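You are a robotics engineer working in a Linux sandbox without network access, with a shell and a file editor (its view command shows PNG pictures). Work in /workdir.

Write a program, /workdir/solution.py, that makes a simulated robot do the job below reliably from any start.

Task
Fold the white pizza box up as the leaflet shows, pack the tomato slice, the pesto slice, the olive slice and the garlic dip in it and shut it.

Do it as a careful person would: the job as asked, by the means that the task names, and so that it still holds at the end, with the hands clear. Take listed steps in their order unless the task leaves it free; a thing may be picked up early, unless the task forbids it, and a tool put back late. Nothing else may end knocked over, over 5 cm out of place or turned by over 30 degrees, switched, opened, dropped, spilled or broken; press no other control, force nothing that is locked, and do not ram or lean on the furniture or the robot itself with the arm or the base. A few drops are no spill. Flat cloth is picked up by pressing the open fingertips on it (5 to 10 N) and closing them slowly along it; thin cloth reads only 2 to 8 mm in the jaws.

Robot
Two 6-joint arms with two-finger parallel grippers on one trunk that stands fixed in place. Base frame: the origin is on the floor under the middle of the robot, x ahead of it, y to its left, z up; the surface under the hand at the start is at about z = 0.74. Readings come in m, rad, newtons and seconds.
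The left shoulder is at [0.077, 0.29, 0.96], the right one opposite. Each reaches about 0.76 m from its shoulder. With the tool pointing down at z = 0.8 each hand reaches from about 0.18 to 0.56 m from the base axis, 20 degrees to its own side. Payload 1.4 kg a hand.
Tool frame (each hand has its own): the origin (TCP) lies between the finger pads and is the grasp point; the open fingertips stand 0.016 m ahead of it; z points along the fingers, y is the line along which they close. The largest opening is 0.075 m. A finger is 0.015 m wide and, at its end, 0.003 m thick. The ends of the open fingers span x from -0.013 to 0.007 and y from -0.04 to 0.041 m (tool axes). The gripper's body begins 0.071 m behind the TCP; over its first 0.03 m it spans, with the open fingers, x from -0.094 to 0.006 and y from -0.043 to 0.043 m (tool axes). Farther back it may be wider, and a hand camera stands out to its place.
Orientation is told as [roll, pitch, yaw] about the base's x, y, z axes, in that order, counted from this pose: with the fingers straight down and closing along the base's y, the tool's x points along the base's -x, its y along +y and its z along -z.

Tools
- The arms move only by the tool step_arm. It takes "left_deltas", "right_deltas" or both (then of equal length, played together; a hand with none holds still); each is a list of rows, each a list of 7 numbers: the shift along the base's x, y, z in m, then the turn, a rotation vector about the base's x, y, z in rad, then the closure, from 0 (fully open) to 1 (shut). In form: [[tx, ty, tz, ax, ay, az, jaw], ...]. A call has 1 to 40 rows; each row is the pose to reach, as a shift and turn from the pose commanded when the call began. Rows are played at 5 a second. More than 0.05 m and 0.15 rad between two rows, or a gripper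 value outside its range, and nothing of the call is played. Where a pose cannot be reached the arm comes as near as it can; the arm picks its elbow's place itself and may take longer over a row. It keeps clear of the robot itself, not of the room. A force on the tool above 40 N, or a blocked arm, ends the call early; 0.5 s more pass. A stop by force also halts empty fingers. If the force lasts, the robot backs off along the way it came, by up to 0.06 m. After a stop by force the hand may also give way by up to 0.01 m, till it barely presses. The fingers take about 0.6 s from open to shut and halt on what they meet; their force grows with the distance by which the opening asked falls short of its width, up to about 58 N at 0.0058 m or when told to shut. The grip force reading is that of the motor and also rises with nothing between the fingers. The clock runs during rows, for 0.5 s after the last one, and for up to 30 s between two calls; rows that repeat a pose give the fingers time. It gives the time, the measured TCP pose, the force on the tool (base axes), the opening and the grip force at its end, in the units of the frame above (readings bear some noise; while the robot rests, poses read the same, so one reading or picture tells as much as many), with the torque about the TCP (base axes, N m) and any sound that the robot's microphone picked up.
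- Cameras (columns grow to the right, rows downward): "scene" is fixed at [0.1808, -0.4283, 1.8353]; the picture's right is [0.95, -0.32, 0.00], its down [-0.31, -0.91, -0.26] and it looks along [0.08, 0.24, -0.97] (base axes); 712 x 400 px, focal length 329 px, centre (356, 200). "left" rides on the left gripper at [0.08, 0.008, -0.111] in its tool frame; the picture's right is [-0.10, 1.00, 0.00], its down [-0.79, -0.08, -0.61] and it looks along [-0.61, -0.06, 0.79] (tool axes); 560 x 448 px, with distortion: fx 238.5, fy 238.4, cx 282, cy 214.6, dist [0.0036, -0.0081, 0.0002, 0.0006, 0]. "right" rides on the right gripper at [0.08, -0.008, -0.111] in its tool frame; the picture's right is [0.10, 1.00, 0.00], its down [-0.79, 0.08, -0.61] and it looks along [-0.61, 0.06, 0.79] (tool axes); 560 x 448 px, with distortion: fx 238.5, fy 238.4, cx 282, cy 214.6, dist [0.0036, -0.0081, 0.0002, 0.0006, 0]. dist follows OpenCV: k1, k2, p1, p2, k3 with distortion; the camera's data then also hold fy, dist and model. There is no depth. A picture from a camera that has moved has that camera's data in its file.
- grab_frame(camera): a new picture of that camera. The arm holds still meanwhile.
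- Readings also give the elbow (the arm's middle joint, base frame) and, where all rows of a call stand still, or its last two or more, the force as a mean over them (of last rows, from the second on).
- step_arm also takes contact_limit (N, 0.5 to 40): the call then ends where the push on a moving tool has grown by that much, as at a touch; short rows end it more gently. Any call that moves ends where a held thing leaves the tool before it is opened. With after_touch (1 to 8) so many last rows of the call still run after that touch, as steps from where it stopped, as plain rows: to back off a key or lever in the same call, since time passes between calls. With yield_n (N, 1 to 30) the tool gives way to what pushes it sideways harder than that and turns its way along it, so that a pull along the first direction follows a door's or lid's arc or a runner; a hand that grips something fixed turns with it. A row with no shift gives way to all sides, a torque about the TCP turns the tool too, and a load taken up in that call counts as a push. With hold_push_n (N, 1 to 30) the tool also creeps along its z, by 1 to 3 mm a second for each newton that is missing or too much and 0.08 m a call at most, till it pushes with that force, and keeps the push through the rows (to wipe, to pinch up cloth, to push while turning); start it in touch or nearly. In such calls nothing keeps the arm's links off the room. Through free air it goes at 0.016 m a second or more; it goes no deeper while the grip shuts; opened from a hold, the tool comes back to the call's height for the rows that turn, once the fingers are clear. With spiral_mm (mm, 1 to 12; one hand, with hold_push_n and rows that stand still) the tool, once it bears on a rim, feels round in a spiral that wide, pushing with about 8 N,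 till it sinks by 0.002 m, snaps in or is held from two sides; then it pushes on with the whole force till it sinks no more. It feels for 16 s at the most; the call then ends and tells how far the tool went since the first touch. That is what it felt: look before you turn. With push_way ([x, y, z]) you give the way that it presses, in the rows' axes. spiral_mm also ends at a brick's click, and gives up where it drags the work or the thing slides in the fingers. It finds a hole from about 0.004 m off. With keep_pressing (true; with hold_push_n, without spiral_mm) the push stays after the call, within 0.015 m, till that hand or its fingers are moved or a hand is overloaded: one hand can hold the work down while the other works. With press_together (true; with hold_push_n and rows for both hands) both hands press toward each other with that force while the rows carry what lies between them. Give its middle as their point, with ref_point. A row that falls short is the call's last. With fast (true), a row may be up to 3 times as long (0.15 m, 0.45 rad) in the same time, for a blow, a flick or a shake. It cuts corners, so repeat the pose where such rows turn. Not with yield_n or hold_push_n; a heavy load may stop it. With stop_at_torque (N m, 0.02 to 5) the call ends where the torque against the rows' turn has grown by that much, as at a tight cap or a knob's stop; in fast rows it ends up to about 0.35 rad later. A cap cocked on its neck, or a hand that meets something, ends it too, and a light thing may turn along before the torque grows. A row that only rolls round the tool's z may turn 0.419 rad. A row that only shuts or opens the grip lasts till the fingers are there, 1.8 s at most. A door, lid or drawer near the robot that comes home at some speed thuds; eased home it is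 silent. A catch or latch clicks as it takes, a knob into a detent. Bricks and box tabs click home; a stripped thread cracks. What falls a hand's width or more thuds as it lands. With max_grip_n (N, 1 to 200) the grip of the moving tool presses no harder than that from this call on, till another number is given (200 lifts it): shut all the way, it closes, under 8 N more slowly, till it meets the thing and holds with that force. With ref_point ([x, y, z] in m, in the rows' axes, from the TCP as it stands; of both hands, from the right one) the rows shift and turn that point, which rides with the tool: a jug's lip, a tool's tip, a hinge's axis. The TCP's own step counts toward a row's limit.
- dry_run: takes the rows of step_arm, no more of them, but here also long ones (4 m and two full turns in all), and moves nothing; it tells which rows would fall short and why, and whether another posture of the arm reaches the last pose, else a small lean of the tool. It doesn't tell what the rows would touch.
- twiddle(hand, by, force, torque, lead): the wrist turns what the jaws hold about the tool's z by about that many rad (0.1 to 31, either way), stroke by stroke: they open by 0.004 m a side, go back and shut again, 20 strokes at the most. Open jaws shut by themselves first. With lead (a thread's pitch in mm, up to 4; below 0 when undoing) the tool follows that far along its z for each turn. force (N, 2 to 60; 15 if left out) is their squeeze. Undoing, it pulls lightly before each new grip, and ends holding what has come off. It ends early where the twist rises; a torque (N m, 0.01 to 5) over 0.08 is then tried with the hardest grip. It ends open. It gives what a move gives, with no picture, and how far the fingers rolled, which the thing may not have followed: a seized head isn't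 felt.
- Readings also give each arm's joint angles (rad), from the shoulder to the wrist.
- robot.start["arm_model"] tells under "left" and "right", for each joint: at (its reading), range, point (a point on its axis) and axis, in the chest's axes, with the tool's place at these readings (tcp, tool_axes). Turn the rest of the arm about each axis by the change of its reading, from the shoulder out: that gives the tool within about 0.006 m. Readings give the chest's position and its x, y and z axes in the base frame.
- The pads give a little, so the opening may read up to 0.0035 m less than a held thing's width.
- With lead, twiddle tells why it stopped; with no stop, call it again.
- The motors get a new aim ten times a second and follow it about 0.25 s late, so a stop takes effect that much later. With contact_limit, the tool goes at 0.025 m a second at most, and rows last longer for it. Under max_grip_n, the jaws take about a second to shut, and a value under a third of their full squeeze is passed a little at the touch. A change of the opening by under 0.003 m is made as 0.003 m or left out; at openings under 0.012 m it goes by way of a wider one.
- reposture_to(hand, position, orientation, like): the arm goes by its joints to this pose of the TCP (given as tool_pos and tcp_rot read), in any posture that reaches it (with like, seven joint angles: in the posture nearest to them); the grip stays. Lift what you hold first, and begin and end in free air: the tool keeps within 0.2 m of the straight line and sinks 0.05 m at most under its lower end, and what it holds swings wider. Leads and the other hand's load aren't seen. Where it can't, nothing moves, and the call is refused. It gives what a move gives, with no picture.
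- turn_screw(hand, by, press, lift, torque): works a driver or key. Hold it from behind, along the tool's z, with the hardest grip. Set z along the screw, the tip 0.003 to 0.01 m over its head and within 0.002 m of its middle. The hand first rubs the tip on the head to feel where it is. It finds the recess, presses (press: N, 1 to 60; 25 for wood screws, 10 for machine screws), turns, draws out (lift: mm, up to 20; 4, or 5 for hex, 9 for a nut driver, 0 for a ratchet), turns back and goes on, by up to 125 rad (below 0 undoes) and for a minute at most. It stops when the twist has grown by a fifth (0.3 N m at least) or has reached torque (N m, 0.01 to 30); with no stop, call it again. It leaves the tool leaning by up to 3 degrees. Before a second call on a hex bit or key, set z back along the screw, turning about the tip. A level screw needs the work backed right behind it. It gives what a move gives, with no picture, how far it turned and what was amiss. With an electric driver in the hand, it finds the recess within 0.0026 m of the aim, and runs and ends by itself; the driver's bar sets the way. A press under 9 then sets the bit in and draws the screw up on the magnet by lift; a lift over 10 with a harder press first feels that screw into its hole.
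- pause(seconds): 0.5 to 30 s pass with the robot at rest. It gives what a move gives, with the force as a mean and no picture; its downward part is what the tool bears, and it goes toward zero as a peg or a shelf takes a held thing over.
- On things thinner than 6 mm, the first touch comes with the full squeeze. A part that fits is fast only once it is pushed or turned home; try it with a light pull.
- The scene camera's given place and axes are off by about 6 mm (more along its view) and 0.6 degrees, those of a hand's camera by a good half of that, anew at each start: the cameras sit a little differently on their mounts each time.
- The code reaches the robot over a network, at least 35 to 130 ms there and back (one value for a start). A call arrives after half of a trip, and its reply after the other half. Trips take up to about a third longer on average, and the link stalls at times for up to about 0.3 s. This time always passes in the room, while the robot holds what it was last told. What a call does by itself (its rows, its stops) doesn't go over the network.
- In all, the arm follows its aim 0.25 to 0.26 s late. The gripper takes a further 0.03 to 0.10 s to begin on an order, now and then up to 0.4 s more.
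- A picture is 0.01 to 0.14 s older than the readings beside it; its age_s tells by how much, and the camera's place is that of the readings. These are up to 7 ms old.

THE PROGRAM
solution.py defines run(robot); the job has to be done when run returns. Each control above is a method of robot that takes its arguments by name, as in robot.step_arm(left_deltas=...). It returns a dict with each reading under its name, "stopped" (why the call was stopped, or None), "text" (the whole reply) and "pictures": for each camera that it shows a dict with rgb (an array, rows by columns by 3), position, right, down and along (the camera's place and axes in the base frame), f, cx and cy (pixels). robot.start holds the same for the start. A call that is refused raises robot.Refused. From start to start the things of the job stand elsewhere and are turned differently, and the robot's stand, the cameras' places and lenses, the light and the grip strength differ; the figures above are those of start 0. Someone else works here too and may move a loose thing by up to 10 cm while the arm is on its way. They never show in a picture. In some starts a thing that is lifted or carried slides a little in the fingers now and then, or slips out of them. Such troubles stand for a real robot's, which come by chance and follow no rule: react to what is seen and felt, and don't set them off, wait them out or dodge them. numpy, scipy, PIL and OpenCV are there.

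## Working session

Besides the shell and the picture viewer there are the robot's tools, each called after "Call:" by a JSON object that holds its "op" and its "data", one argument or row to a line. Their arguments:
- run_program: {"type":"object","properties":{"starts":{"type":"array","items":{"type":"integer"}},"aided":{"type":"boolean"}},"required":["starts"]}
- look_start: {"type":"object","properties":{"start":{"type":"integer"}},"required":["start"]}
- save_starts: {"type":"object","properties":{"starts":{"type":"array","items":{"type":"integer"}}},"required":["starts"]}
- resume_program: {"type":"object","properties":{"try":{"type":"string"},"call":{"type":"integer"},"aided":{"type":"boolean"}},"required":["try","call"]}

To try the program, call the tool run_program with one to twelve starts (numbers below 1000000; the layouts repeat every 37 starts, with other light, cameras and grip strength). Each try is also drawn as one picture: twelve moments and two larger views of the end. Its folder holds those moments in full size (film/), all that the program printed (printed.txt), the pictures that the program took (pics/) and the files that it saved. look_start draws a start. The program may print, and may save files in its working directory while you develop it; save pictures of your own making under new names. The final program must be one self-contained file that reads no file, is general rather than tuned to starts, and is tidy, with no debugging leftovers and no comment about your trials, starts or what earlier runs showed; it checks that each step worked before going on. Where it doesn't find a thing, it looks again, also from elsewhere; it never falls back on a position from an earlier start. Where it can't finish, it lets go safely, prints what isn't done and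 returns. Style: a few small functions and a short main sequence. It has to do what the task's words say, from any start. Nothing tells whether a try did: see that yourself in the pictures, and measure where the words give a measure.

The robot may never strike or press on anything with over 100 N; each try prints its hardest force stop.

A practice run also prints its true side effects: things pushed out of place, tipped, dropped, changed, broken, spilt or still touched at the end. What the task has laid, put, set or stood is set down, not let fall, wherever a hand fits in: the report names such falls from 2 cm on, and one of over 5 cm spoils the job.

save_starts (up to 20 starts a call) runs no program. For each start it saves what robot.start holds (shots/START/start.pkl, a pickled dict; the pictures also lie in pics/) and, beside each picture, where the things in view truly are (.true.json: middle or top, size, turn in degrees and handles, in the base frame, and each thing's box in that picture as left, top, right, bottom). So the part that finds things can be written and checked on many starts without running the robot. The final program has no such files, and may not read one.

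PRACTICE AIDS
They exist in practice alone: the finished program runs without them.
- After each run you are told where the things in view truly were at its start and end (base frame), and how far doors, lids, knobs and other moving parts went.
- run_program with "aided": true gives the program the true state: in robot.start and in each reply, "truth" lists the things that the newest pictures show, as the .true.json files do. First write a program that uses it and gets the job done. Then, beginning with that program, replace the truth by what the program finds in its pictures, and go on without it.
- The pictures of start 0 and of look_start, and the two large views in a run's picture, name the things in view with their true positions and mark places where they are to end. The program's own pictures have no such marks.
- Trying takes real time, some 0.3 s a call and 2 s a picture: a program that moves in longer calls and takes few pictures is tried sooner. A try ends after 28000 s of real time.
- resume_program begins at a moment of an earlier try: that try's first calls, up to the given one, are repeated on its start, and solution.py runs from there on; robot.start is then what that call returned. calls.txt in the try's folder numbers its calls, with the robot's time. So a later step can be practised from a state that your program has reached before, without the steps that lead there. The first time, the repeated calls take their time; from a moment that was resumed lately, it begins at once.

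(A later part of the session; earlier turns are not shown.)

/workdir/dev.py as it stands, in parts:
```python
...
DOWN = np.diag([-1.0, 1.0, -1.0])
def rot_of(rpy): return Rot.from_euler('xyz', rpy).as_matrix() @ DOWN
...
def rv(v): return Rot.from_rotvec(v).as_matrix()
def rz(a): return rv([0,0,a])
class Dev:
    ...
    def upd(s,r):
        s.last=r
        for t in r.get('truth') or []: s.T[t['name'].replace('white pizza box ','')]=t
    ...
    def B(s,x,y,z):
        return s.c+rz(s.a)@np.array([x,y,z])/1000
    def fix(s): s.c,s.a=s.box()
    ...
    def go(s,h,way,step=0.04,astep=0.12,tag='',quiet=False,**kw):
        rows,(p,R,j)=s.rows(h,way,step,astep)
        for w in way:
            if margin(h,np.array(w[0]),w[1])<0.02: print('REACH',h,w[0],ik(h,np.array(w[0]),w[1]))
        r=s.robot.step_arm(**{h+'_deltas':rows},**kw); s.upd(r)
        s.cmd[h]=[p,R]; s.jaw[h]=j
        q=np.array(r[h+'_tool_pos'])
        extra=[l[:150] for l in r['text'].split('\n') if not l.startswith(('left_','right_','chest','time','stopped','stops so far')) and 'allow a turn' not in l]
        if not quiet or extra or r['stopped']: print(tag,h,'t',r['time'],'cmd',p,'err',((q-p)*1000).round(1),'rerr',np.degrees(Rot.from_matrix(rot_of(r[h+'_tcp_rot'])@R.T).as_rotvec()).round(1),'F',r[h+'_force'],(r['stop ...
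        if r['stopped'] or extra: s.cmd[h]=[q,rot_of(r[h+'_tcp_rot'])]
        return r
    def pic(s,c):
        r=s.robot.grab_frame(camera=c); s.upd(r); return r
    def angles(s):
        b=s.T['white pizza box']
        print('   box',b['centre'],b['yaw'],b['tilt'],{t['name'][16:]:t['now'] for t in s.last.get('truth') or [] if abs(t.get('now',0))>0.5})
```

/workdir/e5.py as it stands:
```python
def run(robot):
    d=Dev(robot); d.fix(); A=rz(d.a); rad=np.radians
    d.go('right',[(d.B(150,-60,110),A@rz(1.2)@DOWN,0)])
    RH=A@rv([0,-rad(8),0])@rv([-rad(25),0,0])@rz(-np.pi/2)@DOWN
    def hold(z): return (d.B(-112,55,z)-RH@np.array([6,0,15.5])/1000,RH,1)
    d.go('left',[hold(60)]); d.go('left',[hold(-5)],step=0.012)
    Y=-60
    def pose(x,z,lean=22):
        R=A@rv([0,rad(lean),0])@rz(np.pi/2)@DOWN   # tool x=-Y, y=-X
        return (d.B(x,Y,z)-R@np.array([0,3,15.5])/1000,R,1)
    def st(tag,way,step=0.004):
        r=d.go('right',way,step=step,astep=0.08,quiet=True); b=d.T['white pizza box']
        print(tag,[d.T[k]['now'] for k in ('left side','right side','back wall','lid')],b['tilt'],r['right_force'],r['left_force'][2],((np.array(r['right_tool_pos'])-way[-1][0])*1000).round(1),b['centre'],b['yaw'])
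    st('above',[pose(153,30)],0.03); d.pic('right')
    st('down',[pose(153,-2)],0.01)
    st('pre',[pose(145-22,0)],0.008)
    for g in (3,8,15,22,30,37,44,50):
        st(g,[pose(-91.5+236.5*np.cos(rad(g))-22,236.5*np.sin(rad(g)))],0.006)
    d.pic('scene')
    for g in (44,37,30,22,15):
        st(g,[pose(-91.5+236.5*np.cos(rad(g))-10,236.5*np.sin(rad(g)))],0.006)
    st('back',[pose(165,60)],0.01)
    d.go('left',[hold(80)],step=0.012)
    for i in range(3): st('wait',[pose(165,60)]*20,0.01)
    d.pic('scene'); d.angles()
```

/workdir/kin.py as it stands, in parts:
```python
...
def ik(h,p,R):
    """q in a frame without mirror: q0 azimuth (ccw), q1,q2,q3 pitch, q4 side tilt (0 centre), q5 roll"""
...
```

Call:
{"op": "run_program", "data": {
  "starts": [3],
  "aided": true
}}

```text
start 3: the program ran to its end; ended at 33 s after 27 calls; force stops 0; side effects: none; picture: runs/017_start3/film.png
truly, at the start (base frame, m): white pizza box middle [0.371, -0.167, 0.741], turned 173.0 degrees; tomato slice middle [0.384, 0.117, 0.749], turned 44.0 degrees; white pizza box inside top [0.371, -0.169, 0.743], turned 173.0 degrees; pesto slice middle [0.499, 0.233, 0.749], turned 179.0 degrees; olive slice middle [0.355, 0.332, 0.749], turned -27.0 degrees; garlic dip middle [0.623, 0.24, 0.751], turned -133.0 degrees; white pizza box right front ear middle [0.268, -0.032, 0.741], turned to -0.0 degrees (shut 90.0, open 0.0); white pizza box right side middle [0.254, -0.153, 0.741], turned to -0.0 degrees (shut 90.0, open 0.0); white pizza box front wall middle [0.386, -0.045, 0.741], turned to -0.0 degrees (shut 90.0, open 0.0); white pizza box wall top middle [0.389, -0.015, 0.741], turned to -0.0 degrees (shut 90.0, open 0.0); white pizza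 box inner wall middle [0.393, 0.014, 0.741], turned to -0.0 degrees (shut 90.0, open 0.0); white pizza box right back ear middle [0.24, -0.275, 0.741], turned to 0.0 degrees (shut 90.0, open 0.0); white pizza box left front ear middle [0.503, -0.06, 0.741], turned to -0.0 degrees (shut 90.0, open 0.0); white pizza box back wall middle [0.357, -0.29, 0.741], turned to -0.0 degrees (shut 90.0, open 0.0); white pizza box left side middle [0.489, -0.181, 0.741], turned to 0.0 degrees (shut 90.0, open 0.0); white pizza box left back ear middle [0.474, -0.303, 0.741], turned to 0.0 degrees (shut 90.0, open 0.0)
truly, at the end (base frame, m): white pizza box middle [0.371, -0.168, 0.741], turned 173.0 degrees; tomato slice middle [0.384, 0.117, 0.749], turned 44.0 degrees; white pizza box inside top [0.371, -0.17, 0.743], turned 173.0 degrees; pesto slice middle [0.499, 0.233, 0.749], turned 179.0 degrees; olive slice middle [0.355, 0.332, 0.749], turned -27.0 degrees; garlic dip middle [0.623, 0.24, 0.751], turned -133.0 degrees; white pizza box right front ear middle [0.269, -0.032, 0.742], turned to 0.6 degrees (shut 90.0, open 0.0); white pizza box right side middle [0.254, -0.154, 0.742], turned to 0.0 degrees (shut 90.0, open 0.0); white pizza box left back ear middle [0.474, -0.304, 0.741], turned to -0.0 degrees (shut 90.0, open 0.0); white pizza box left side middle [0.489, -0.182, 0.741], turned to -0.0 degrees (shut 90.0, open 0.0); white pizza box back wall middle [0.357, -0.291, 0.742], turned to 0.0 degrees (shut 90.0, open 0.0); white pizza box front wall middle [0.386, -0.046, 0.742], turned to 0.0 degrees (shut 90.0, open 0.0); white pizza box wall top middle [0.39, -0.016, 0.742], turned to -0.0 degrees (shut 90.0, open 0.0); white pizza box inner wall middle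 [0.393, 0.013, 0.742], turned to -0.0 degrees (shut 90.0, open 0.0); white pizza box right back ear middle [0.24, -0.276, 0.742], turned to 0.0 degrees (shut 90.0, open 0.0); white pizza box left lid wing middle [0.45, -0.424, 0.742], turned to -0.0 degrees (shut 90.0, open 0.0)
truly, parts that move: white pizza box right front ear turns from 90 (shut) to 0 (open) degrees: -0 at the start, -0 to 0.6 on the way, 0.6 at the end; white pizza box right side turns from 90 (shut) to 0 (open) degrees: -0 at the start, -0.1 to -0 on the way, 0 at the end; white pizza box front wall turns from 90 (shut) to 0 (open) degrees: -0 at the start, -0 to -0 on the way, 0 at the end; white pizza box wall top turns from 90 (shut) to 0 (open) degrees: -0 at the start, -0 to -0 on the way, -0 at the end; white pizza box inner wall turns from 90 (shut) to 0 (open) degrees: -0 at the start, -0 to -0 on the way, -0 at the end; white pizza box right back ear turns from 90 (shut) to 0 (open) degrees: 0 at the start, 0 to 0 on the way, 0 at the end; white pizza box left front ear turns from 90 (shut) to 0 (open) degrees: -0 at the start, -0 to -0 on the way, -0 at the end; white pizza box back wall turns from 90 (shut) to 0 (open) degrees: -0 at the start, -0 to -0 on the way, 0 at the end
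float64(-0.04609921075416723))
REACH right [ 0.536  -0.2477  0.8132] (array([ 0.1613,  1.4345,  0.2403,  1.8369,  0.105 , -1.307 ]), np.float64(-0.04609921075416723))
REACH right [ 0.536  -0.2477  0.8132] (array([ 0.1613,  1.4345,  0.2403,  1.8369,  0.105 , -1.307 ]), np.float64(-0.04609921075416723))
REACH right [ 0.536  -0.2477  0.8132] (array([ 0.1613,  1.4345,  0.2403,  1.8369,  0.105 , -1.307 ]), np.float64(-0.04609921075416723))
REACH right [ 0.536  -0.2477  0.8132] (array([ 0.1613,  1.4345,  0.2403,  1.8369,  0.105 , -1.307 ]), np.float64(-0.04609921075416723))
REACH right [ 0.536  -0.2477  0.8132] (array([ 0.1613,  1.4345,  0.2403,  1.8369,  0.105 , -1.307 ]), np.float64(-0.04609921075416723))
REACH right [ 0.536  -0.2477  0.8132] (array([ 0.1613,  1.4345,  0.2403,  1.8369,  0.105 , -1.307 ]), np.float64(-0.04609921075416723))
REACH right [ 0.536  -0.2477  0.8132] (array([ 0.1613,  1.4345,  0.2403,  1.8369,  0.105 , -1.307 ]), np.float64(-0.04609921075416723))
REACH right [ 0.536  -0.2477  0.8132] (array([ 0.1613,  1.4345,  0.2403,  1.8369,  0.105 , -1.307 ]), np.float64(-0.04609921075416723))
REACH right [ 0.536  -0.2477  0.8132] (array([ 0.1613,  1.4345,  0.2403,  1.8369,  0.105 , -1.307 ]), np.float64(-0.04609921075416723))
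REACH right [ 0.536  -0.2477  0.8132] (array([ 0.1613,  1.4345,  0.2403,  1.8369,  0.105 , -1.307 ]), np.float64(-0.04609921075416723))
REACH right [ 0.536  -0.2477  0.8132] (array([ 0.1613,  1.4345,  0.2403,  1.8369,  0.105 , -1.307 ]), np.float64(-0.04609921075416723))
REACH right [ 0.536  -0.2477  0.8132] (array([ 0.1613,  1.4345,  0.2403,  1.8369,  0.105 , -1.307 ]), np.float64(-0.04609921075416723))
REACH right [ 0.536  -0.2477  0.8132] (array([ 0.1613,  1.4345,  0.2403,  1.8369,  0.105 , -1.307 ]), np.float64(-0.04609921075416723))
REACH right [ 0.536  -0.2477  0.8132] (array([ 0.1613,  1.4345,  0.2403,  1.8369,  0.105 , -1.307 ]), np.float64(-0.04609921075416723))
REACH right [ 0.536  -0.2477  0.8132] (array([ 0.1613,  1.4345,  0.2403,  1.8369,  0.105 , -1.307 ]), np.float64(-0.04609921075416723))
 right t 32.4 cmd [ 0.536  -0.2477  0.8132] err [-69.6   7.   29.4] rerr [ 0.4 -3.3 -0.4] F [-1.9, -0.2, -1.0]  ['right hand out of reach, approached as far as the arm can: row 1 (row 1: joint 4 at its end (1 is at the shoulder); short by 0.008 m and 0.017 rad)']
wait [-0.0, 0.0, 0.0, 0.0] 0 [-1.9, -0.2, -1.0] -1.2 [-69.6   7.   29.4] [0.371, -0.168, 0.741] 173.0
   box [0.371, -0.168, 0.741] 173.0 0 {'right front ear': 0.6}
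```

```bash
cd /workdir && python3 - <<'EOF'
s=open('dev.py').read()
s=s.replace("<0.02: print('REACH',h,w[0],ik(h,np.array(w[0]),w[1]))","<0.02: raise SystemError(('REACH',h,w[0],ik(h,np.array(w[0]),w[1])))")
open('dev.py','w').write(s)
s=open('e5.py').read()
s=s.replace("lean=22","lean=9").replace("np.array([0,3,15.5])/1000,R,1)","np.array([0,-38,15.5])/1000,R,0)").replace("pose(165,60)","pose(165,60,0)")
open('e5.py','w').write(s)
EOF
cat kin.py dev.py e5.py > solution.py
```

```text
(no output)
```

Call:
{"op": "run_program", "data": {
  "starts": [3],
  "aided": true
}}

```text
start 3: the program ran to its end; ended at 51 s after 27 calls; force stops 0; side effects: none; picture: runs/018_start3/film.png
truly, at the start (base frame, m): white pizza box middle [0.371, -0.167, 0.741], turned 173.0 degrees; tomato slice middle [0.384, 0.117, 0.749], turned 44.0 degrees; white pizza box inside top [0.371, -0.169, 0.743], turned 173.0 degrees; pesto slice middle [0.499, 0.233, 0.749], turned 179.0 degrees; olive slice middle [0.355, 0.332, 0.749], turned -27.0 degrees; garlic dip middle [0.623, 0.24, 0.751], turned -133.0 degrees; white pizza box right front ear middle [0.268, -0.032, 0.741], turned to -0.0 degrees (shut 90.0, open 0.0); white pizza box right side middle [0.254, -0.153, 0.741], turned to -0.0 degrees (shut 90.0, open 0.0); white pizza box front wall middle [0.386, -0.045, 0.741], turned to -0.0 degrees (shut 90.0, open 0.0); white pizza box wall top middle [0.389, -0.015, 0.741], turned to -0.0 degrees (shut 90.0, open 0.0); white pizza box inner wall middle [0.393, 0.014, 0.741], turned to -0.0 degrees (shut 90.0, open 0.0); white pizza box right back ear middle [0.24, -0.275, 0.741], turned to 0.0 degrees (shut 90.0, open 0.0); white pizza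 box left front ear middle [0.503, -0.06, 0.741], turned to -0.0 degrees (shut 90.0, open 0.0); white pizza box back wall middle [0.357, -0.29, 0.741], turned to -0.0 degrees (shut 90.0, open 0.0); white pizza box left side middle [0.489, -0.181, 0.741], turned to 0.0 degrees (shut 90.0, open 0.0); white pizza box left back ear middle [0.474, -0.303, 0.741], turned to 0.0 degrees (shut 90.0, open 0.0)
truly, at the end (base frame, m): white pizza box middle [0.372, -0.169, 0.741], turned 173.0 degrees; tomato slice middle [0.384, 0.117, 0.749], turned 44.0 degrees; white pizza box inside top [0.371, -0.171, 0.743], turned 173.0 degrees; pesto slice middle [0.499, 0.233, 0.749], turned 179.0 degrees; olive slice middle [0.355, 0.332, 0.749], turned -27.0 degrees; garlic dip middle [0.623, 0.24, 0.751], turned -133.0 degrees; white pizza box left side middle [0.489, -0.184, 0.742], turned to 0.4 degrees (shut 90.0, open 0.0); white pizza box left back ear middle [0.473, -0.305, 0.742], turned to -0.0 degrees (shut 90.0, open 0.0); white pizza box right front ear middle [0.27, -0.033, 0.747], turned to 1.0 degrees (shut 90.0, open 0.0); white pizza box right side middle [0.255, -0.155, 0.746], turned to 9.8 degrees (shut 90.0, open 0.0); white pizza box back wall middle [0.356, -0.292, 0.742], turned to 0.0 degrees (shut 90.0, open 0.0); white pizza box front wall middle [0.387, -0.047, 0.742], turned to 0.3 degrees (shut 90.0, open 0.0); white pizza box wall top middle [0.39, -0.017, 0.742], turned to -0.0 degrees (shut 90.0, open 0.0); white pizza box inner wall middle [0.394, 0.012, 0.742], turned to -0.0 degrees (shut 90.0, open 0.0); white pizza box left front ear middle [0.504, -0.062, 0.742], turned to -0.0 degrees (shut 90.0, open 0.0); white pizza box left lid wing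 middle [0.448, -0.425, 0.742], turned to -0.0 degrees (shut 90.0, open 0.0)
truly, parts that move: white pizza box right front ear turns from 90 (shut) to 0 (open) degrees: -0 at the start, -0 to 1.2 on the way, 1 at the end; white pizza box right side turns from 90 (shut) to 0 (open) degrees: -0 at the start, -0.1 to 43.3 on the way, 9.8 at the end; white pizza box front wall turns from 90 (shut) to 0 (open) degrees: -0 at the start, -0 to 3.7 on the way, 0.3 at the end; white pizza box wall top turns from 90 (shut) to 0 (open) degrees: -0 at the start, -0 to -0 on the way, -0 at the end; white pizza box inner wall turns from 90 (shut) to 0 (open) degrees: -0 at the start, -0 to -0 on the way, -0 at the end; white pizza box right back ear turns from 90 (shut) to 0 (open) degrees: 0 at the start, 0 to 0.1 on the way, 0.1 at the end; white pizza box left front ear turns from 90 (shut) to 0 (open) degrees: -0 at the start, -0.2 to -0 on the way, -0 at the end; white pizza box back wall turns from 90 (shut) to 0 (open) degrees: -0 at the start, -0 to 11.6 on the way, 0 at the end
 right t 2.4 cmd [ 0.5126 -0.2448  0.85  ] err [-0.8  0.   2.9] rerr [-0.1 -0.4 -0. ] F [-0.4, 0.9, -0.6]  
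 left t 6.0 cmd [ 0.2644 -0.0974  0.8164] err [0.7 3.  2.3] rerr [0.1 0.1 0.3] F [-1.4, 3.6, 0.6]  
 left t 7.8 cmd [ 0.2644 -0.0974  0.7514] err [-0.3  1.2  9.8] rerr [0.2 0.1 0.3] F [-3.5, 10.1, 28.7]  
above [-0.0, -0.1, -0.0, 0.0] 0 [-3.0, 0.1, 0.0] 28.8 [-0.  -0.4  1.2] [0.371, -0.167, 0.742] 173.0
down [-0.0, -0.1, -0.0, 0.0] 0 [-1.6, 0.4, 3.1] 28.8 [ 1.1 -0.4  2.2] [0.371, -0.168, 0.742] 173.0
pre [-0.0, -0.1, 0.0, 0.0] 0 [5.9, -0.3, -0.6] 28.8 [19.4 -1.2 -1.7] [0.371, -0.168, 0.742] 173.0
3 [0.4, 2.6, 0.7, 0.0] 3 [5.3, -1.7, -1.6] 27.7 [19.4 -1.2 -2.9] [0.371, -0.168, 0.746] 173.0
8 [1.9, 7.7, 2.1, 0.0] 8 [3.0, -2.8, -0.4] 30.8 [19.2 -1.  -1.3] [0.37, -0.168, 0.754] 173.0
15 [3.7, 14.1, 3.8, 0.0] 14 [4.3, -1.8, -1.2] 29.7 [19.7 -1.9 -2.4] [0.368, -0.168, 0.764] 173.0
22 [4.2, 20.9, 5.6, 0.0] 21 [6.0, -1.2, -0.5] 29.1 [19.7 -2.3 -2.1] [0.365, -0.167, 0.774] 173.0
30 [4.3, 29.3, 7.9, 0.0] 29 [3.2, -2.6, -0.1] 29.0 [19.2 -2.7 -0.6] [0.359, -0.167, 0.787] 173.0
37 [4.3, 36.3, 9.7, 0.0] 36 [6.2, -1.2, 1.1] 28.2 [19.1 -2.8 -0.7] [0.353, -0.166, 0.796] 173.0
44 [4.4, 43.3, 11.6, 0.0] 44 [5.7, -0.9, 0.8] 28.0 [18.4 -3.4 -0.9] [0.346, -0.165, 0.805] 173.0
50 [0.4, 1.6, -0.0, 0.0] 2 [2.1, 0.3, 1.5] 28.8 [ 6.5 -1.6 -0.2] [0.371, -0.169, 0.744] 173.0
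44 [0.4, 1.8, 0.0, 0.0] 2 [-2.6, -0.3, 0.2] 28.8 [-1.5 -1.1  1. ] [0.371, -0.169, 0.744] 173.0
37 [0.4, 1.8, 0.0, 0.0] 2 [-2.3, 0.0, -1.0] 27.2 [-0.5 -0.5  0.9] [0.371, -0.169, 0.744] 173.0
30 [0.4, 1.8, 0.0, 0.0] 2 [-2.2, 0.1, 0.7] 27.9 [-0.1 -1.1  0.3] [0.371, -0.169, 0.744] 173.0
22 [0.4, 1.8, 0.0, 0.0] 2 [0.2, 1.3, 1.0] 27.2 [-0.5 -0.5  0.2] [0.372, -0.169, 0.744] 173.0
15 [0.4, 1.8, 0.0, 0.0] 2 [-2.2, -0.5, 0.0] 27.5 [-0.3  0.1  1.3] [0.372, -0.169, 0.744] 173.0
back [0.4, 1.8, 0.0, 0.0] 2 [2.5, 0.2, -0.1] 27.7 [-0.7 -0.4  0.1] [0.372, -0.169, 0.744] 173.0
 left t 37.2 cmd [ 0.2644 -0.0974  0.8364] err [ 0.3  0.8 -0.7] rerr [ 0.1  0.  -0. ] F [-0.9, -0.5, -0.9]  
wait [0.4, 9.8, 0.0, 0.0] 0 [1.2, 0.1, -0.2] 0.0 [-0.8 -0.4  0. ] [0.372, -0.169, 0.741] 173.0
wait [0.4, 9.8, 0.0, 0.0] 0 [1.0, 0.2, 0.0] -0.3 [-0.8 -0.4  0.1] [0.372, -0.169, 0.741] 173.0
wait [0.4, 9.8, 0.0, 0.0] 0 [1.0, 1.2, 0.1] -0.2 [-0.8 -0.4  0.2] [0.372, -0.169, 0.741] 173.0
   box [0.372, -0.169, 0.741] 173.0 0 {'right front ear': 1.0, 'right side': 9.8}
```

```bash
cd /workdir && tail -3 runs/018_start3/calls.txt; cat > e6.py <<'EOF'
def run(robot):
    d=Dev(robot); d.pic('scene'); d.fix(); A=rz(d.a); rad=np.radians
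    RH=A@rv([-rad(25),0,0])@rz(-np.pi/2)@DOWN
    def hold(z): return (d.B(-20,70,z)-RH@np.array([6,0,15.5])/1000,RH,1)
    Y=-50
    def pose(x,z,lean=9):
        R=A@rv([0,-rad(lean),0])@rz(np.pi/2)@DOWN   # tool x=-Y, y=-X
        return (d.B(-91.5-x,Y,z)-R@np.array([0,38,15.5])/1000,R,0)
    def st(tag,way,step=0.006):
        r=d.go('right',way,step=step,astep=0.08,quiet=True); b=d.T['white pizza box']
        print(tag,[d.T[k]['now'] for k in ('right side','right back ear')],b['tilt'],r['right_force'],((np.array(r['right_tool_pos'])-way[-1][0])*1000).round(1),b['centre'],b['yaw'])
    d.go('left',[hold(60)]); d.go('left',[hold(-4)],step=0.012)
    st('above',[pose(65,60)],0.03); d.pic('right')
    st('down',[pose(65,0)],0.01)
    st('pre',[pose(53-20,1)],0.008)
    def at(a):
        a=rad(a)
        if a<rad(75): return pose(53.5*np.cos(a)-20,max(1,53.5*np.sin(a)-14))
        return pose(40*np.cos(a)-15*np.sin(a),40*np.sin(a)+2*np.cos(a))
    lo=15
    for top in (30,45,60,75,90,105,120,135,150):
        st(('to',top),[at(a) for a in np.arange(lo,top+1,7.5)])
        lo=max(15,top-52.5)
        st('  rel',[at(a) for a in np.arange(top,lo-1,-7.5)]+[(lambda w:(w[0]+A@[-0.02,0,0],w[1],0))(at(lo))])
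        if top==90: d.pic('right')
    for i in range(3):
        d.upd(robot.pause(seconds=20)); print(d.T['right side']['now'])
    d.pic('scene'); d.angles()
EOF
cat kin.py dev.py e6.py > solution.py
```

```text
25 46.4 s step_arm
26 51.0 s step_arm
27 51.1 s grab_frame
```

Call:
{"op": "resume_program", "data": {
  "try": "018_start3",
  "call": 26,
  "aided": true
}}

```text
start 3: the program crashed; ended at 55 s after 4 calls; force stops 0; side effects: slice box is still touched; picture: runs/019_start3/film.png
truly, at the start (base frame, m): white pizza box middle [0.371, -0.167, 0.741], turned 173.0 degrees; tomato slice middle [0.384, 0.117, 0.749], turned 44.0 degrees; white pizza box inside top [0.371, -0.169, 0.743], turned 173.0 degrees; pesto slice middle [0.499, 0.233, 0.749], turned 179.0 degrees; olive slice middle [0.355, 0.332, 0.749], turned -27.0 degrees; garlic dip middle [0.623, 0.24, 0.751], turned -133.0 degrees; white pizza box right front ear middle [0.268, -0.032, 0.741], turned to -0.0 degrees (shut 90.0, open 0.0); white pizza box right side middle [0.254, -0.153, 0.741], turned to -0.0 degrees (shut 90.0, open 0.0); white pizza box front wall middle [0.386, -0.045, 0.741], turned to -0.0 degrees (shut 90.0, open 0.0); white pizza box wall top middle [0.389, -0.015, 0.741], turned to -0.0 degrees (shut 90.0, open 0.0); white pizza box inner wall middle [0.393, 0.014, 0.741], turned to -0.0 degrees (shut 90.0, open 0.0); white pizza box right back ear middle [0.24, -0.275, 0.741], turned to 0.0 degrees (shut 90.0, open 0.0); white pizza box left front ear middle [0.503, -0.06, 0.741], turned to -0.0 degrees (shut 90.0, open 0.0); white pizza box back wall middle [0.357, -0.29, 0.741], turned to -0.0 degrees (shut 90.0, open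 0.0); white pizza box left side middle [0.489, -0.181, 0.741], turned to 0.0 degrees (shut 90.0, open 0.0); white pizza box left back ear middle [0.474, -0.303, 0.741], turned to 0.0 degrees (shut 90.0, open 0.0)
truly, at the end (base frame, m): white pizza box middle [0.372, -0.169, 0.741], turned 173.0 degrees; tomato slice middle [0.384, 0.117, 0.749], turned 44.0 degrees; white pizza box inside top [0.371, -0.171, 0.743], turned 173.0 degrees; pesto slice middle [0.499, 0.233, 0.749], turned 179.0 degrees; olive slice middle [0.355, 0.332, 0.749], turned -27.0 degrees; garlic dip middle [0.623, 0.24, 0.751], turned -133.0 degrees; white pizza box front wall middle [0.387, -0.047, 0.742], turned to 0.3 degrees (shut 90.0, open 0.0); white pizza box wall top middle [0.39, -0.017, 0.742], turned to -0.0 degrees (shut 90.0, open 0.0); white pizza box left side middle [0.489, -0.184, 0.742], turned to 0.4 degrees (shut 90.0, open 0.0); white pizza box right front ear middle [0.27, -0.033, 0.747], turned to 1.0 degrees (shut 90.0, open 0.0); white pizza box left back ear middle [0.474, -0.305, 0.742], turned to -0.0 degrees (shut 90.0, open 0.0); white pizza box inner wall middle [0.394, 0.012, 0.742], turned to -0.0 degrees (shut 90.0, open 0.0); white pizza box right side middle [0.255, -0.155, 0.746], turned to 9.8 degrees (shut 90.0, open 0.0); white pizza box back wall middle [0.356, -0.292, 0.742], turned to 0.0 degrees (shut 90.0, open 0.0); white pizza box left front ear middle [0.504, -0.062, 0.742], turned to -0.0 degrees (shut 90.0, open 0.0); white pizza box left lid wing middle [0.448, -0.426, 0.742], turned to -0.0 degrees (shut 90.0, open 0.0)
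truly, parts that move: white pizza box right front ear turns from 90 (shut) to 0 (open) degrees: -0 at the start, -0 to 1.2 on the way, 1 at the end; white pizza box right side turns from 90 (shut) to 0 (open) degrees: -0 at the start, -0.1 to 43.3 on the way, 9.8 at the end; white pizza box front wall turns from 90 (shut) to 0 (open) degrees: -0 at the start, -0 to 3.7 on the way, 0.3 at the end; white pizza box wall top turns from 90 (shut) to 0 (open) degrees: -0 at the start, -0 to -0 on the way, -0 at the end; white pizza box inner wall turns from 90 (shut) to 0 (open) degrees: -0 at the start, -0 to -0 on the way, -0 at the end; white pizza box right back ear turns from 90 (shut) to 0 (open) degrees: 0 at the start, 0 to 0.1 on the way, 0.1 at the end; white pizza box left front ear turns from 90 (shut) to 0 (open) degrees: -0 at the start, -0.2 to -0 on the way, -0 at the end; white pizza box back wall turns from 90 (shut) to 0 (open) degrees: -0 at the start, -0 to 11.6 on the way, 0 at the end
 left t 52.3 cmd [ 0.3608 -0.096   0.8166] err [-2.6  1.9  1. ] rerr [ 0.2 -0.2  0.2] F [-2.1, 2.7, 0.6]  
 left t 54.1 cmd [ 0.3608 -0.096   0.7526] err [-2.1  0.5  8.6] rerr [0.  0.3 0.2] F [-2.6, 4.4, 13.2]  
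 right t 55.1 cmd [ 0.2454 -0.2038  0.8213] err [195.2 -28.8  -1.9] rerr [0.9 6.6 0.2] F [3.5, -0.4, 2.8]  ['right hand out of reach, approached as far as the arm can: row 2 (row 2: the arm would meet the other arm; short by 0.004 m and 0.0 rad)']
Traceback (most recent call last):
  File "solution.py", line 88, in run
    st('above',[pose(65,60)],0.03); d.pic('right')
    ~~^^^^^^^^^^^^^^^^^^^^^^^^^^^^
  File "solution.py", line 86, in st
    print(tag,[d.T[k]['now'] for k in ('right side','right back ear')],b['tilt'],r['right_force'],((np.array(r['right_tool_pos'])-way[-1][0])*1000).round(1),b['centre'],b['yaw'])
               ~~~^^^
KeyError: 'right back ear'
```

```bash
cd /workdir && python3 - <<'EOF'
s=open('e6.py').read()
s=s.replace("""    d.go('left',[hold(60)]); d.go('left',[hold(-4)],step=0.012)
    st('above',[pose(65,60)],0.03); d.pic('right')
""","""    d.go('left',[(d.B(0,120,120),RH,1)])
    d.go('right',[pose(65,60)],0.03); d.pic('right')
    d.go('left',[hold(60)]); d.go('left',[hold(-5)],step=0.012)
""").replace("d.B(-20,70,z)","d.B(0,80,z)").replace("Y=-50","Y=-65").replace("[d.T[k]['now'] for k in ('right side','right back ear')]","d.T['right side']['now']")
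open('e6.py','w').write(s)
EOF
cat kin.py dev.py e6.py > solution.py
```

```text
(no output)
```

Call:
{"op": "resume_program", "data": {
  "try": "018_start3",
  "call": 26,
  "aided": true
}}

```text
start 3: the program ran to its end; ended at 181 s after 31 calls; force stops 0; side effects: slice box is still touched; picture: runs/020_start3/film.png
truly, at the start (base frame, m): white pizza box middle [0.371, -0.167, 0.741], turned 173.0 degrees; tomato slice middle [0.384, 0.117, 0.749], turned 44.0 degrees; white pizza box inside top [0.371, -0.169, 0.743], turned 173.0 degrees; pesto slice middle [0.499, 0.233, 0.749], turned 179.0 degrees; olive slice middle [0.355, 0.332, 0.749], turned -27.0 degrees; garlic dip middle [0.623, 0.24, 0.751], turned -133.0 degrees; white pizza box right front ear middle [0.268, -0.032, 0.741], turned to -0.0 degrees (shut 90.0, open 0.0); white pizza box right side middle [0.254, -0.153, 0.741], turned to -0.0 degrees (shut 90.0, open 0.0); white pizza box front wall middle [0.386, -0.045, 0.741], turned to -0.0 degrees (shut 90.0, open 0.0); white pizza box wall top middle [0.389, -0.015, 0.741], turned to -0.0 degrees (shut 90.0, open 0.0); white pizza box inner wall middle [0.393, 0.014, 0.741], turned to -0.0 degrees (shut 90.0, open 0.0); white pizza box right back ear middle [0.24, -0.275, 0.741], turned to 0.0 degrees (shut 90.0, open 0.0); white pizza box left front ear middle [0.503, -0.06, 0.741], turned to -0.0 degrees (shut 90.0, open 0.0); white pizza box back wall middle [0.357, -0.29, 0.741], turned to -0.0 degrees (shut 90.0, open 0.0); white pizza box left side middle [0.489, -0.181, 0.741], turned to 0.0 degrees (shut 90.0, open 0.0); white pizza box left back ear middle [0.474, -0.303, 0.741], turned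 to 0.0 degrees (shut 90.0, open 0.0)
truly, at the end (base frame, m): white pizza box middle [0.39, -0.178, 0.741], turned 180.0 degrees; tomato slice middle [0.384, 0.117, 0.749], turned 44.0 degrees; white pizza box inside top [0.39, -0.18, 0.743], turned 180.0 degrees; pesto slice middle [0.499, 0.233, 0.749], turned 179.0 degrees; olive slice middle [0.355, 0.332, 0.749], turned -27.0 degrees; garlic dip middle [0.623, 0.24, 0.751], turned -133.0 degrees; white pizza box front wall middle [0.39, -0.055, 0.742], turned to 0.8 degrees (shut 90.0, open 0.0); white pizza box wall top middle [0.39, -0.025, 0.742], turned to -0.0 degrees (shut 90.0, open 0.0); white pizza box back wall middle [0.389, -0.301, 0.741], turned to -0.0 degrees (shut 90.0, open 0.0); white pizza box inner wall middle [0.39, 0.004, 0.743], turned to -0.0 degrees (shut 90.0, open 0.0); white pizza box right side middle [0.272, -0.178, 0.747], turned to 11.5 degrees (shut 90.0, open 0.0); white pizza box right back ear middle [0.272, -0.3, 0.747], turned to 0.1 degrees (shut 90.0, open 0.0); white pizza box right front ear middle [0.273, -0.055, 0.747], turned to 0.9 degrees (shut 90.0, open 0.0); white pizza box left front ear middle [0.508, -0.056, 0.742], turned to 1.2 degrees (shut 90.0, open 0.0); white pizza box left side middle [0.508, -0.179, 0.742], turned to 0.4 degrees (shut 90.0, open 0.0); white pizza box left back ear middle [0.507, -0.301, 0.742], turned to 0.0 degrees (shut 90.0, open 0.0)
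truly, parts that move: white pizza box right front ear turns from 90 (shut) to 0 (open) degrees: -0 at the start, -0 to 1 on the way, 0.9 at the end; white pizza box right side turns from 90 (shut) to 0 (open) degrees: -0 at the start, -0.1 to 33.6 on the way, 11.5 at the end; white pizza box front wall turns from 90 (shut) to 0 (open) degrees: -0 at the start, -0 to 2.2 on the way, 0.8 at the end; white pizza box wall top turns from 90 (shut) to 0 (open) degrees: -0 at the start, -0 to -0 on the way, -0 at the end; white pizza box inner wall turns from 90 (shut) to 0 (open) degrees: -0 at the start, -0 to -0 on the way, -0 at the end; white pizza box right back ear turns from 90 (shut) to 0 (open) degrees: 0 at the start, 0 to 0.1 on the way, 0.1 at the end; white pizza box left front ear turns from 90 (shut) to 0 (open) degrees: -0 at the start, -0 to 2.1 on the way, 1.2 at the end; white pizza box back wall turns from 90 (shut) to 0 (open) degrees: -0 at the start, -2.3 to -0 on the way, -0 at the end
 2.2 -2.3] rerr [-0.3  0.2  0.2] F [1.5, 1.0, -0.2]  
 left t 56.1 cmd [ 0.3819 -0.0885  0.8166] err [-3.5  1.7  3.9] rerr [-0.   0.3 -0. ] F [-2.7, 2.6, -0.6]  
 left t 57.9 cmd [ 0.3819 -0.0885  0.7516] err [-1.1  0.3  9.2] rerr [-0.2  0.8  0.2] F [-2.3, 2.9, 13.7]  
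down 9.8 0 [-1.3, 0.4, 0.7] [ 0.9  0.2 -0.8] [0.372, -0.169, 0.741] 173.0
pre 12.5 0 [-4.5, -0.1, -0.1] [-10.9  -3.3  -0.5] [0.375, -0.171, 0.741] 174.0
('to', 30) 24.8 0 [-2.1, -0.3, -1.6] [-12.8  -3.8  -1. ] [0.376, -0.171, 0.742] 175.0
  rel 12.6 0 [0.8, 1.1, -1.2] [ 0.8  0.8 -1.2] [0.376, -0.172, 0.741] 175.0
('to', 45) 33.6 2 [-2.4, -0.7, -3.9] [-10.   -2.6  -2. ] [0.381, -0.174, 0.745] 177.0
  rel 14.6 0 [0.3, -0.2, -0.8] [ 0.8 -0.4  0.5] [0.381, -0.174, 0.741] 177.0
('to', 60) 31.8 2 [-3.0, -0.2, -1.6] [-11.3  -4.8  -2.1] [0.389, -0.178, 0.745] 180.0
  rel -0.1 0 [5.8, -0.7, 14.0] [20.8 -0.2  6. ] [0.389, -0.178, 0.741] 180.0
('to', 75) 8.6 0 [-0.5, 0.1, -0.3] [ 0.6 -0.3 -1. ] [0.389, -0.178, 0.741] 180.0
  rel 8.9 0 [0.3, 0.4, -1.9] [-0.1  1.2  0.5] [0.389, -0.178, 0.741] 180.0
('to', 90) 11.5 0 [-1.4, -0.5, 0.9] [ 0.7  0.6 -0.3] [0.389, -0.178, 0.741] 180.0
  rel 11.5 0 [0.7, 0.3, -0.2] [0.6 0.5 1. ] [0.389, -0.178, 0.741] 180.0
('to', 105) 11.5 0 [-1.4, 0.1, -0.3] [ 0.2 -0.8 -0.7] [0.389, -0.178, 0.741] 180.0
  rel 11.5 0 [1.1, 0.9, -0.5] [1.9 0.8 0. ] [0.389, -0.178, 0.741] 180.0
('to', 120) 11.5 0 [-2.4, -0.6, 0.7] [ 0.2 -0.2  0.5] [0.389, -0.178, 0.741] 180.0
  rel 11.5 0 [1.2, 0.6, -1.5] [ 1.4  0.2 -0.9] [0.389, -0.178, 0.741] 180.0
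('to', 135) 11.5 0 [-2.7, -1.7, 0.2] [ 0.2 -1.7 -0.2] [0.389, -0.178, 0.741] 180.0
  rel 11.5 0 [1.1, 0.6, 0.5] [ 0.7  0.1 -0.6] [0.389, -0.178, 0.741] 180.0
 right t 118.4 cmd [ 0.3499 -0.2318  0.7795] err [-1.5 -1.   4.1] rerr [-0.6  0.1 -0.2] F [-0.7, -0.9, 0.2]  ['right hand out of reach, approached as far as the arm can: row 13 (row 13: the arm would meet the other arm; short by 0.005 m and 0.0 rad)']
('to', 150) 11.5 0 [-0.7, -0.9, 0.2] [-1.5 -1.   4.1] [0.39, -0.178, 0.741] 180.0
 right t 119.2 cmd [ 0.3082 -0.2267  0.8007] err [ 40.4  -6.  -17.6] rerr [-0.6  0.1 -0.2] F [-0.4, 0.4, 1.0]  ['right hand out of reach, approached as far as the arm can: row 1 (row 1: the arm would meet the other arm; short by 0.004 m and 0.017 rad)']
  rel 11.5 0 [-0.4, 0.4, 1.0] [ 40.4  -6.  -17.6] [0.39, -0.178, 0.741] 180.0
11.5
11.5
11.5
   box [0.39, -0.178, 0.741] 180.0 0 {'front wall': 0.8, 'right side': 11.5, 'right front ear': 0.9, 'left front ear': 1.2}
```

```bash
cd /workdir && cat > e7.py <<'EOF'
def run(robot):
    d=Dev(robot); d.fix(); A=rz(d.a); rad=np.radians
    d.go('left',[([0.25,0.35,0.98],DOWN,0)],quiet=True)
    Y=-20
    def pose(lam,g,x,z,jaw=None):
        R=A@rv([0,-rad(lam),0])@rz(np.pi/2)@DOWN   # tool x=-Y, y=-X
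        return (d.B(x,Y,z)-R@np.array([0,g/2,15.5])/1000,R,1-g/75 if jaw is None else jaw)
    def st(tag,way,step=0.006,astep=0.05,**kw):
        r=d.go('right',way,step=step,astep=astep,quiet=True,**kw); b=d.T['white pizza box']
        print(tag,d.T['left side']['now'],b['tilt'],'gap',r['right_finger_gap'],r['right_grip_force'],r['right_force'],((np.array(r['right_tool_pos'])-way[-1][0])*1000).round(1),np.degrees(Rot.from_matrix(rot_of(r['right_tcp_rot'])@way[-1][1].T).as_rotvec()).round(1),b['centre'],b['yaw'])
    st('above',[pose(-3,75,78,30)],0.03,0.12); d.pic('right')
    st('down',[pose(-3,75,78,-6)],0.01)
    st('squeeze',[pose(-3,70,78,-6,1)]*3,max_grip_n=12)
    for lam in (2,6,12,20,30,40,50):
        st(lam,[pose(lam,66,78,-6-12*np.sin(rad(lam))**2,1)],astep=0.03)
    d.pic('right')
    st('open',[pose(50,75,78,0)]*3)
    st('back',[pose(0,75,78,8)],astep=0.1); d.pic('right')
    st('wait',[pose(0,75,78,8)]*20)
EOF
cat kin.py dev.py e7.py > solution.py
```

```text
(no output)
```

Call:
{"op": "run_program", "data": {
  "starts": [3],
  "aided": true
}}

```text
start 3: the program ran to its end; ended at 29 s after 17 calls; force stops 0; side effects: none; picture: runs/021_start3/film.png
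truly, at the start (base frame, m): white pizza box middle [0.371, -0.167, 0.741], turned 173.0 degrees; tomato slice middle [0.384, 0.117, 0.749], turned 44.0 degrees; white pizza box inside top [0.371, -0.169, 0.743], turned 173.0 degrees; pesto slice middle [0.499, 0.233, 0.749], turned 179.0 degrees; olive slice middle [0.355, 0.332, 0.749], turned -27.0 degrees; garlic dip middle [0.623, 0.24, 0.751], turned -133.0 degrees; white pizza box right front ear middle [0.268, -0.032, 0.741], turned to -0.0 degrees (shut 90.0, open 0.0); white pizza box right side middle [0.254, -0.153, 0.741], turned to -0.0 degrees (shut 90.0, open 0.0); white pizza box front wall middle [0.386, -0.045, 0.741], turned to -0.0 degrees (shut 90.0, open 0.0); white pizza box wall top middle [0.389, -0.015, 0.741], turned to -0.0 degrees (shut 90.0, open 0.0); white pizza box inner wall middle [0.393, 0.014, 0.741], turned to -0.0 degrees (shut 90.0, open 0.0); white pizza box right back ear middle [0.24, -0.275, 0.741], turned to 0.0 degrees (shut 90.0, open 0.0); white pizza box left front ear middle [0.503, -0.06, 0.741], turned to -0.0 degrees (shut 90.0, open 0.0); white pizza box back wall middle [0.357, -0.29, 0.741], turned to -0.0 degrees (shut 90.0, open 0.0); white pizza box left side middle [0.489, -0.181, 0.741], turned to 0.0 degrees (shut 90.0, open 0.0); white pizza box left back ear middle [0.474, -0.303, 0.741], turned to 0.0 degrees (shut 90.0, open 0.0)
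truly, at the end (base frame, m): white pizza box middle [0.376, -0.169, 0.741], turned 173.0 degrees; tomato slice middle [0.384, 0.117, 0.749], turned 44.0 degrees; white pizza box inside top [0.376, -0.17, 0.743], turned 173.0 degrees; pesto slice middle [0.499, 0.233, 0.749], turned 179.0 degrees; olive slice middle [0.355, 0.332, 0.749], turned -27.0 degrees; garlic dip middle [0.623, 0.24, 0.751], turned -133.0 degrees; white pizza box left side middle [0.493, -0.182, 0.745], turned to 7.4 degrees (shut 90.0, open 0.0); white pizza box left back ear middle [0.478, -0.304, 0.745], turned to 0.0 degrees (shut 90.0, open 0.0); white pizza box left front ear middle [0.507, -0.061, 0.745], turned to 0.0 degrees (shut 90.0, open 0.0); white pizza box back wall middle [0.361, -0.291, 0.742], turned to 0.0 degrees (shut 90.0, open 0.0); white pizza box front wall middle [0.39, -0.046, 0.742], turned to 0.0 degrees (shut 90.0, open 0.0); white pizza box wall top middle [0.394, -0.016, 0.742], turned to -0.0 degrees (shut 90.0, open 0.0); white pizza box left lid wing middle [0.454, -0.424, 0.742], turned to 0.0 degrees (shut 90.0, open 0.0); white pizza box right side middle [0.258, -0.155, 0.742], turned to 0.0 degrees (shut 90.0, open 0.0); white pizza box inner wall middle [0.397, 0.013, 0.742], turned to -0.0 degrees (shut 90.0, open 0.0); white pizza box lid middle [0.347, -0.408, 0.742], turned to -0.0 degrees (shut 90.0, open 0.0)
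truly, parts that move: white pizza box right front ear turns from 90 (shut) to 0 (open) degrees: -0 at the start, -0 to -0 on the way, -0 at the end; white pizza box right side turns from 90 (shut) to 0 (open) degrees: -0 at the start, -0 to -0 on the way, 0 at the end; white pizza box front wall turns from 90 (shut) to 0 (open) degrees: -0 at the start, -0 to 0.1 on the way, 0 at the end; white pizza box wall top turns from 90 (shut) to 0 (open) degrees: -0 at the start, -0 to -0 on the way, -0 at the end; white pizza box inner wall turns from 90 (shut) to 0 (open) degrees: -0 at the start, -0 to -0 on the way, -0 at the end; white pizza box right back ear turns from 90 (shut) to 0 (open) degrees: 0 at the start, 0 to 0.1 on the way, 0.1 at the end; white pizza box left front ear turns from 90 (shut) to 0 (open) degrees: -0 at the start, -0 to -0 on the way, 0 at the end; white pizza box back wall turns from 90 (shut) to 0 (open) degrees: -0 at the start, -0 to 0.1 on the way, 0 at the end
above 0.0 0 gap 0.0749 0.0 [-3.8, -0.5, 0.0] [-1.9  1.5  0.5] [ 0.   0.  -0.3] [0.371, -0.167, 0.741] 173.0
down 0.0 0 gap 0.0746 0.1 [-3.8, 1.8, 14.3] [-1.2  0.5  8.6] [-0.4 -0.  -0.1] [0.371, -0.167, 0.741] 173.0
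squeeze 0.1 0 gap 0.0627 9.1 [4.1, 1.9, 15.1] [2.7 0.1 8.6] [-0.6 -0.6  0. ] [0.373, -0.168, 0.741] 173.0
2 6.3 0 gap 0.0624 7.7 [3.0, 2.1, 15.5] [ 4.2 -0.3  8.4] [-0.2 -0.8  0. ] [0.373, -0.168, 0.741] 173.0
6 11.7 0 gap 0.062 14.6 [1.8, 1.9, 16.6] [4.2 0.3 8.7] [-0.4 -1.1 -0.1] [0.373, -0.168, 0.741] 173.0
12 18.5 0 gap 0.0614 11.2 [1.4, 3.2, 19.2] [ 4.4 -0.3  9.1] [-0.6 -0.9 -0.2] [0.373, -0.168, 0.741] 173.0
20 7.4 0 gap 0.0446 0.1 [-3.2, 2.1, 16.7] [2.5 0.3 7.6] [-0.7 -0.8 -0.2] [0.376, -0.168, 0.741] 173.0
30 7.4 0 gap 0.0139 0.0 [-2.4, -0.1, 2.6] [ 1.9 -0.3  2.1] [-0.3 -0.4 -0.2] [0.385, -0.17, 0.741] 172.0
40 7.4 0 gap 0.0 16.3 [0.3, -0.5, -0.3] [ 0.2 -0.2 -0.5] [ 0.1 -0.   0.1] [0.385, -0.17, 0.741] 172.0
50 7.4 0 gap 0.0 16.8 [0.9, -0.2, 1.1] [ 0.6 -0.2  1.1] [ 0.2  0.1 -0.1] [0.385, -0.17, 0.741] 172.0
open 7.4 0 gap 0.0749 0.0 [0.8, -0.1, 0.2] [5.2 0.4 7.4] [-0.2 -1.8 -0.1] [0.38, -0.169, 0.741] 173.0
back 7.4 0 gap 0.0749 0.1 [-3.3, -1.0, 0.8] [-0.3  0.2  0.8] [-0.1 -0.  -0. ] [0.376, -0.169, 0.741] 173.0
wait 7.4 0 gap 0.0749 0.1 [-1.3, -0.5, 1.1] [0.2 0.3 0.9] [-0.1 -0.  -0. ] [0.376, -0.169, 0.741] 173.0
```

```bash
cd /workdir && python3 - <<'EOF'
s=open('e7.py').read()
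s=s.replace("78,-6)","78,-10)").replace("78,-6,1","78,-10,1").replace("-6-12*np","-10-12*np").replace("max_grip_n=12","max_grip_n=20").replace("(2,6,12,20,30,40,50)","(2,8,14,20,26,32,40,50)")
open('e7.py','w').write(s)
EOF
cat kin.py dev.py e7.py > solution.py
```

```text
(no output)
```

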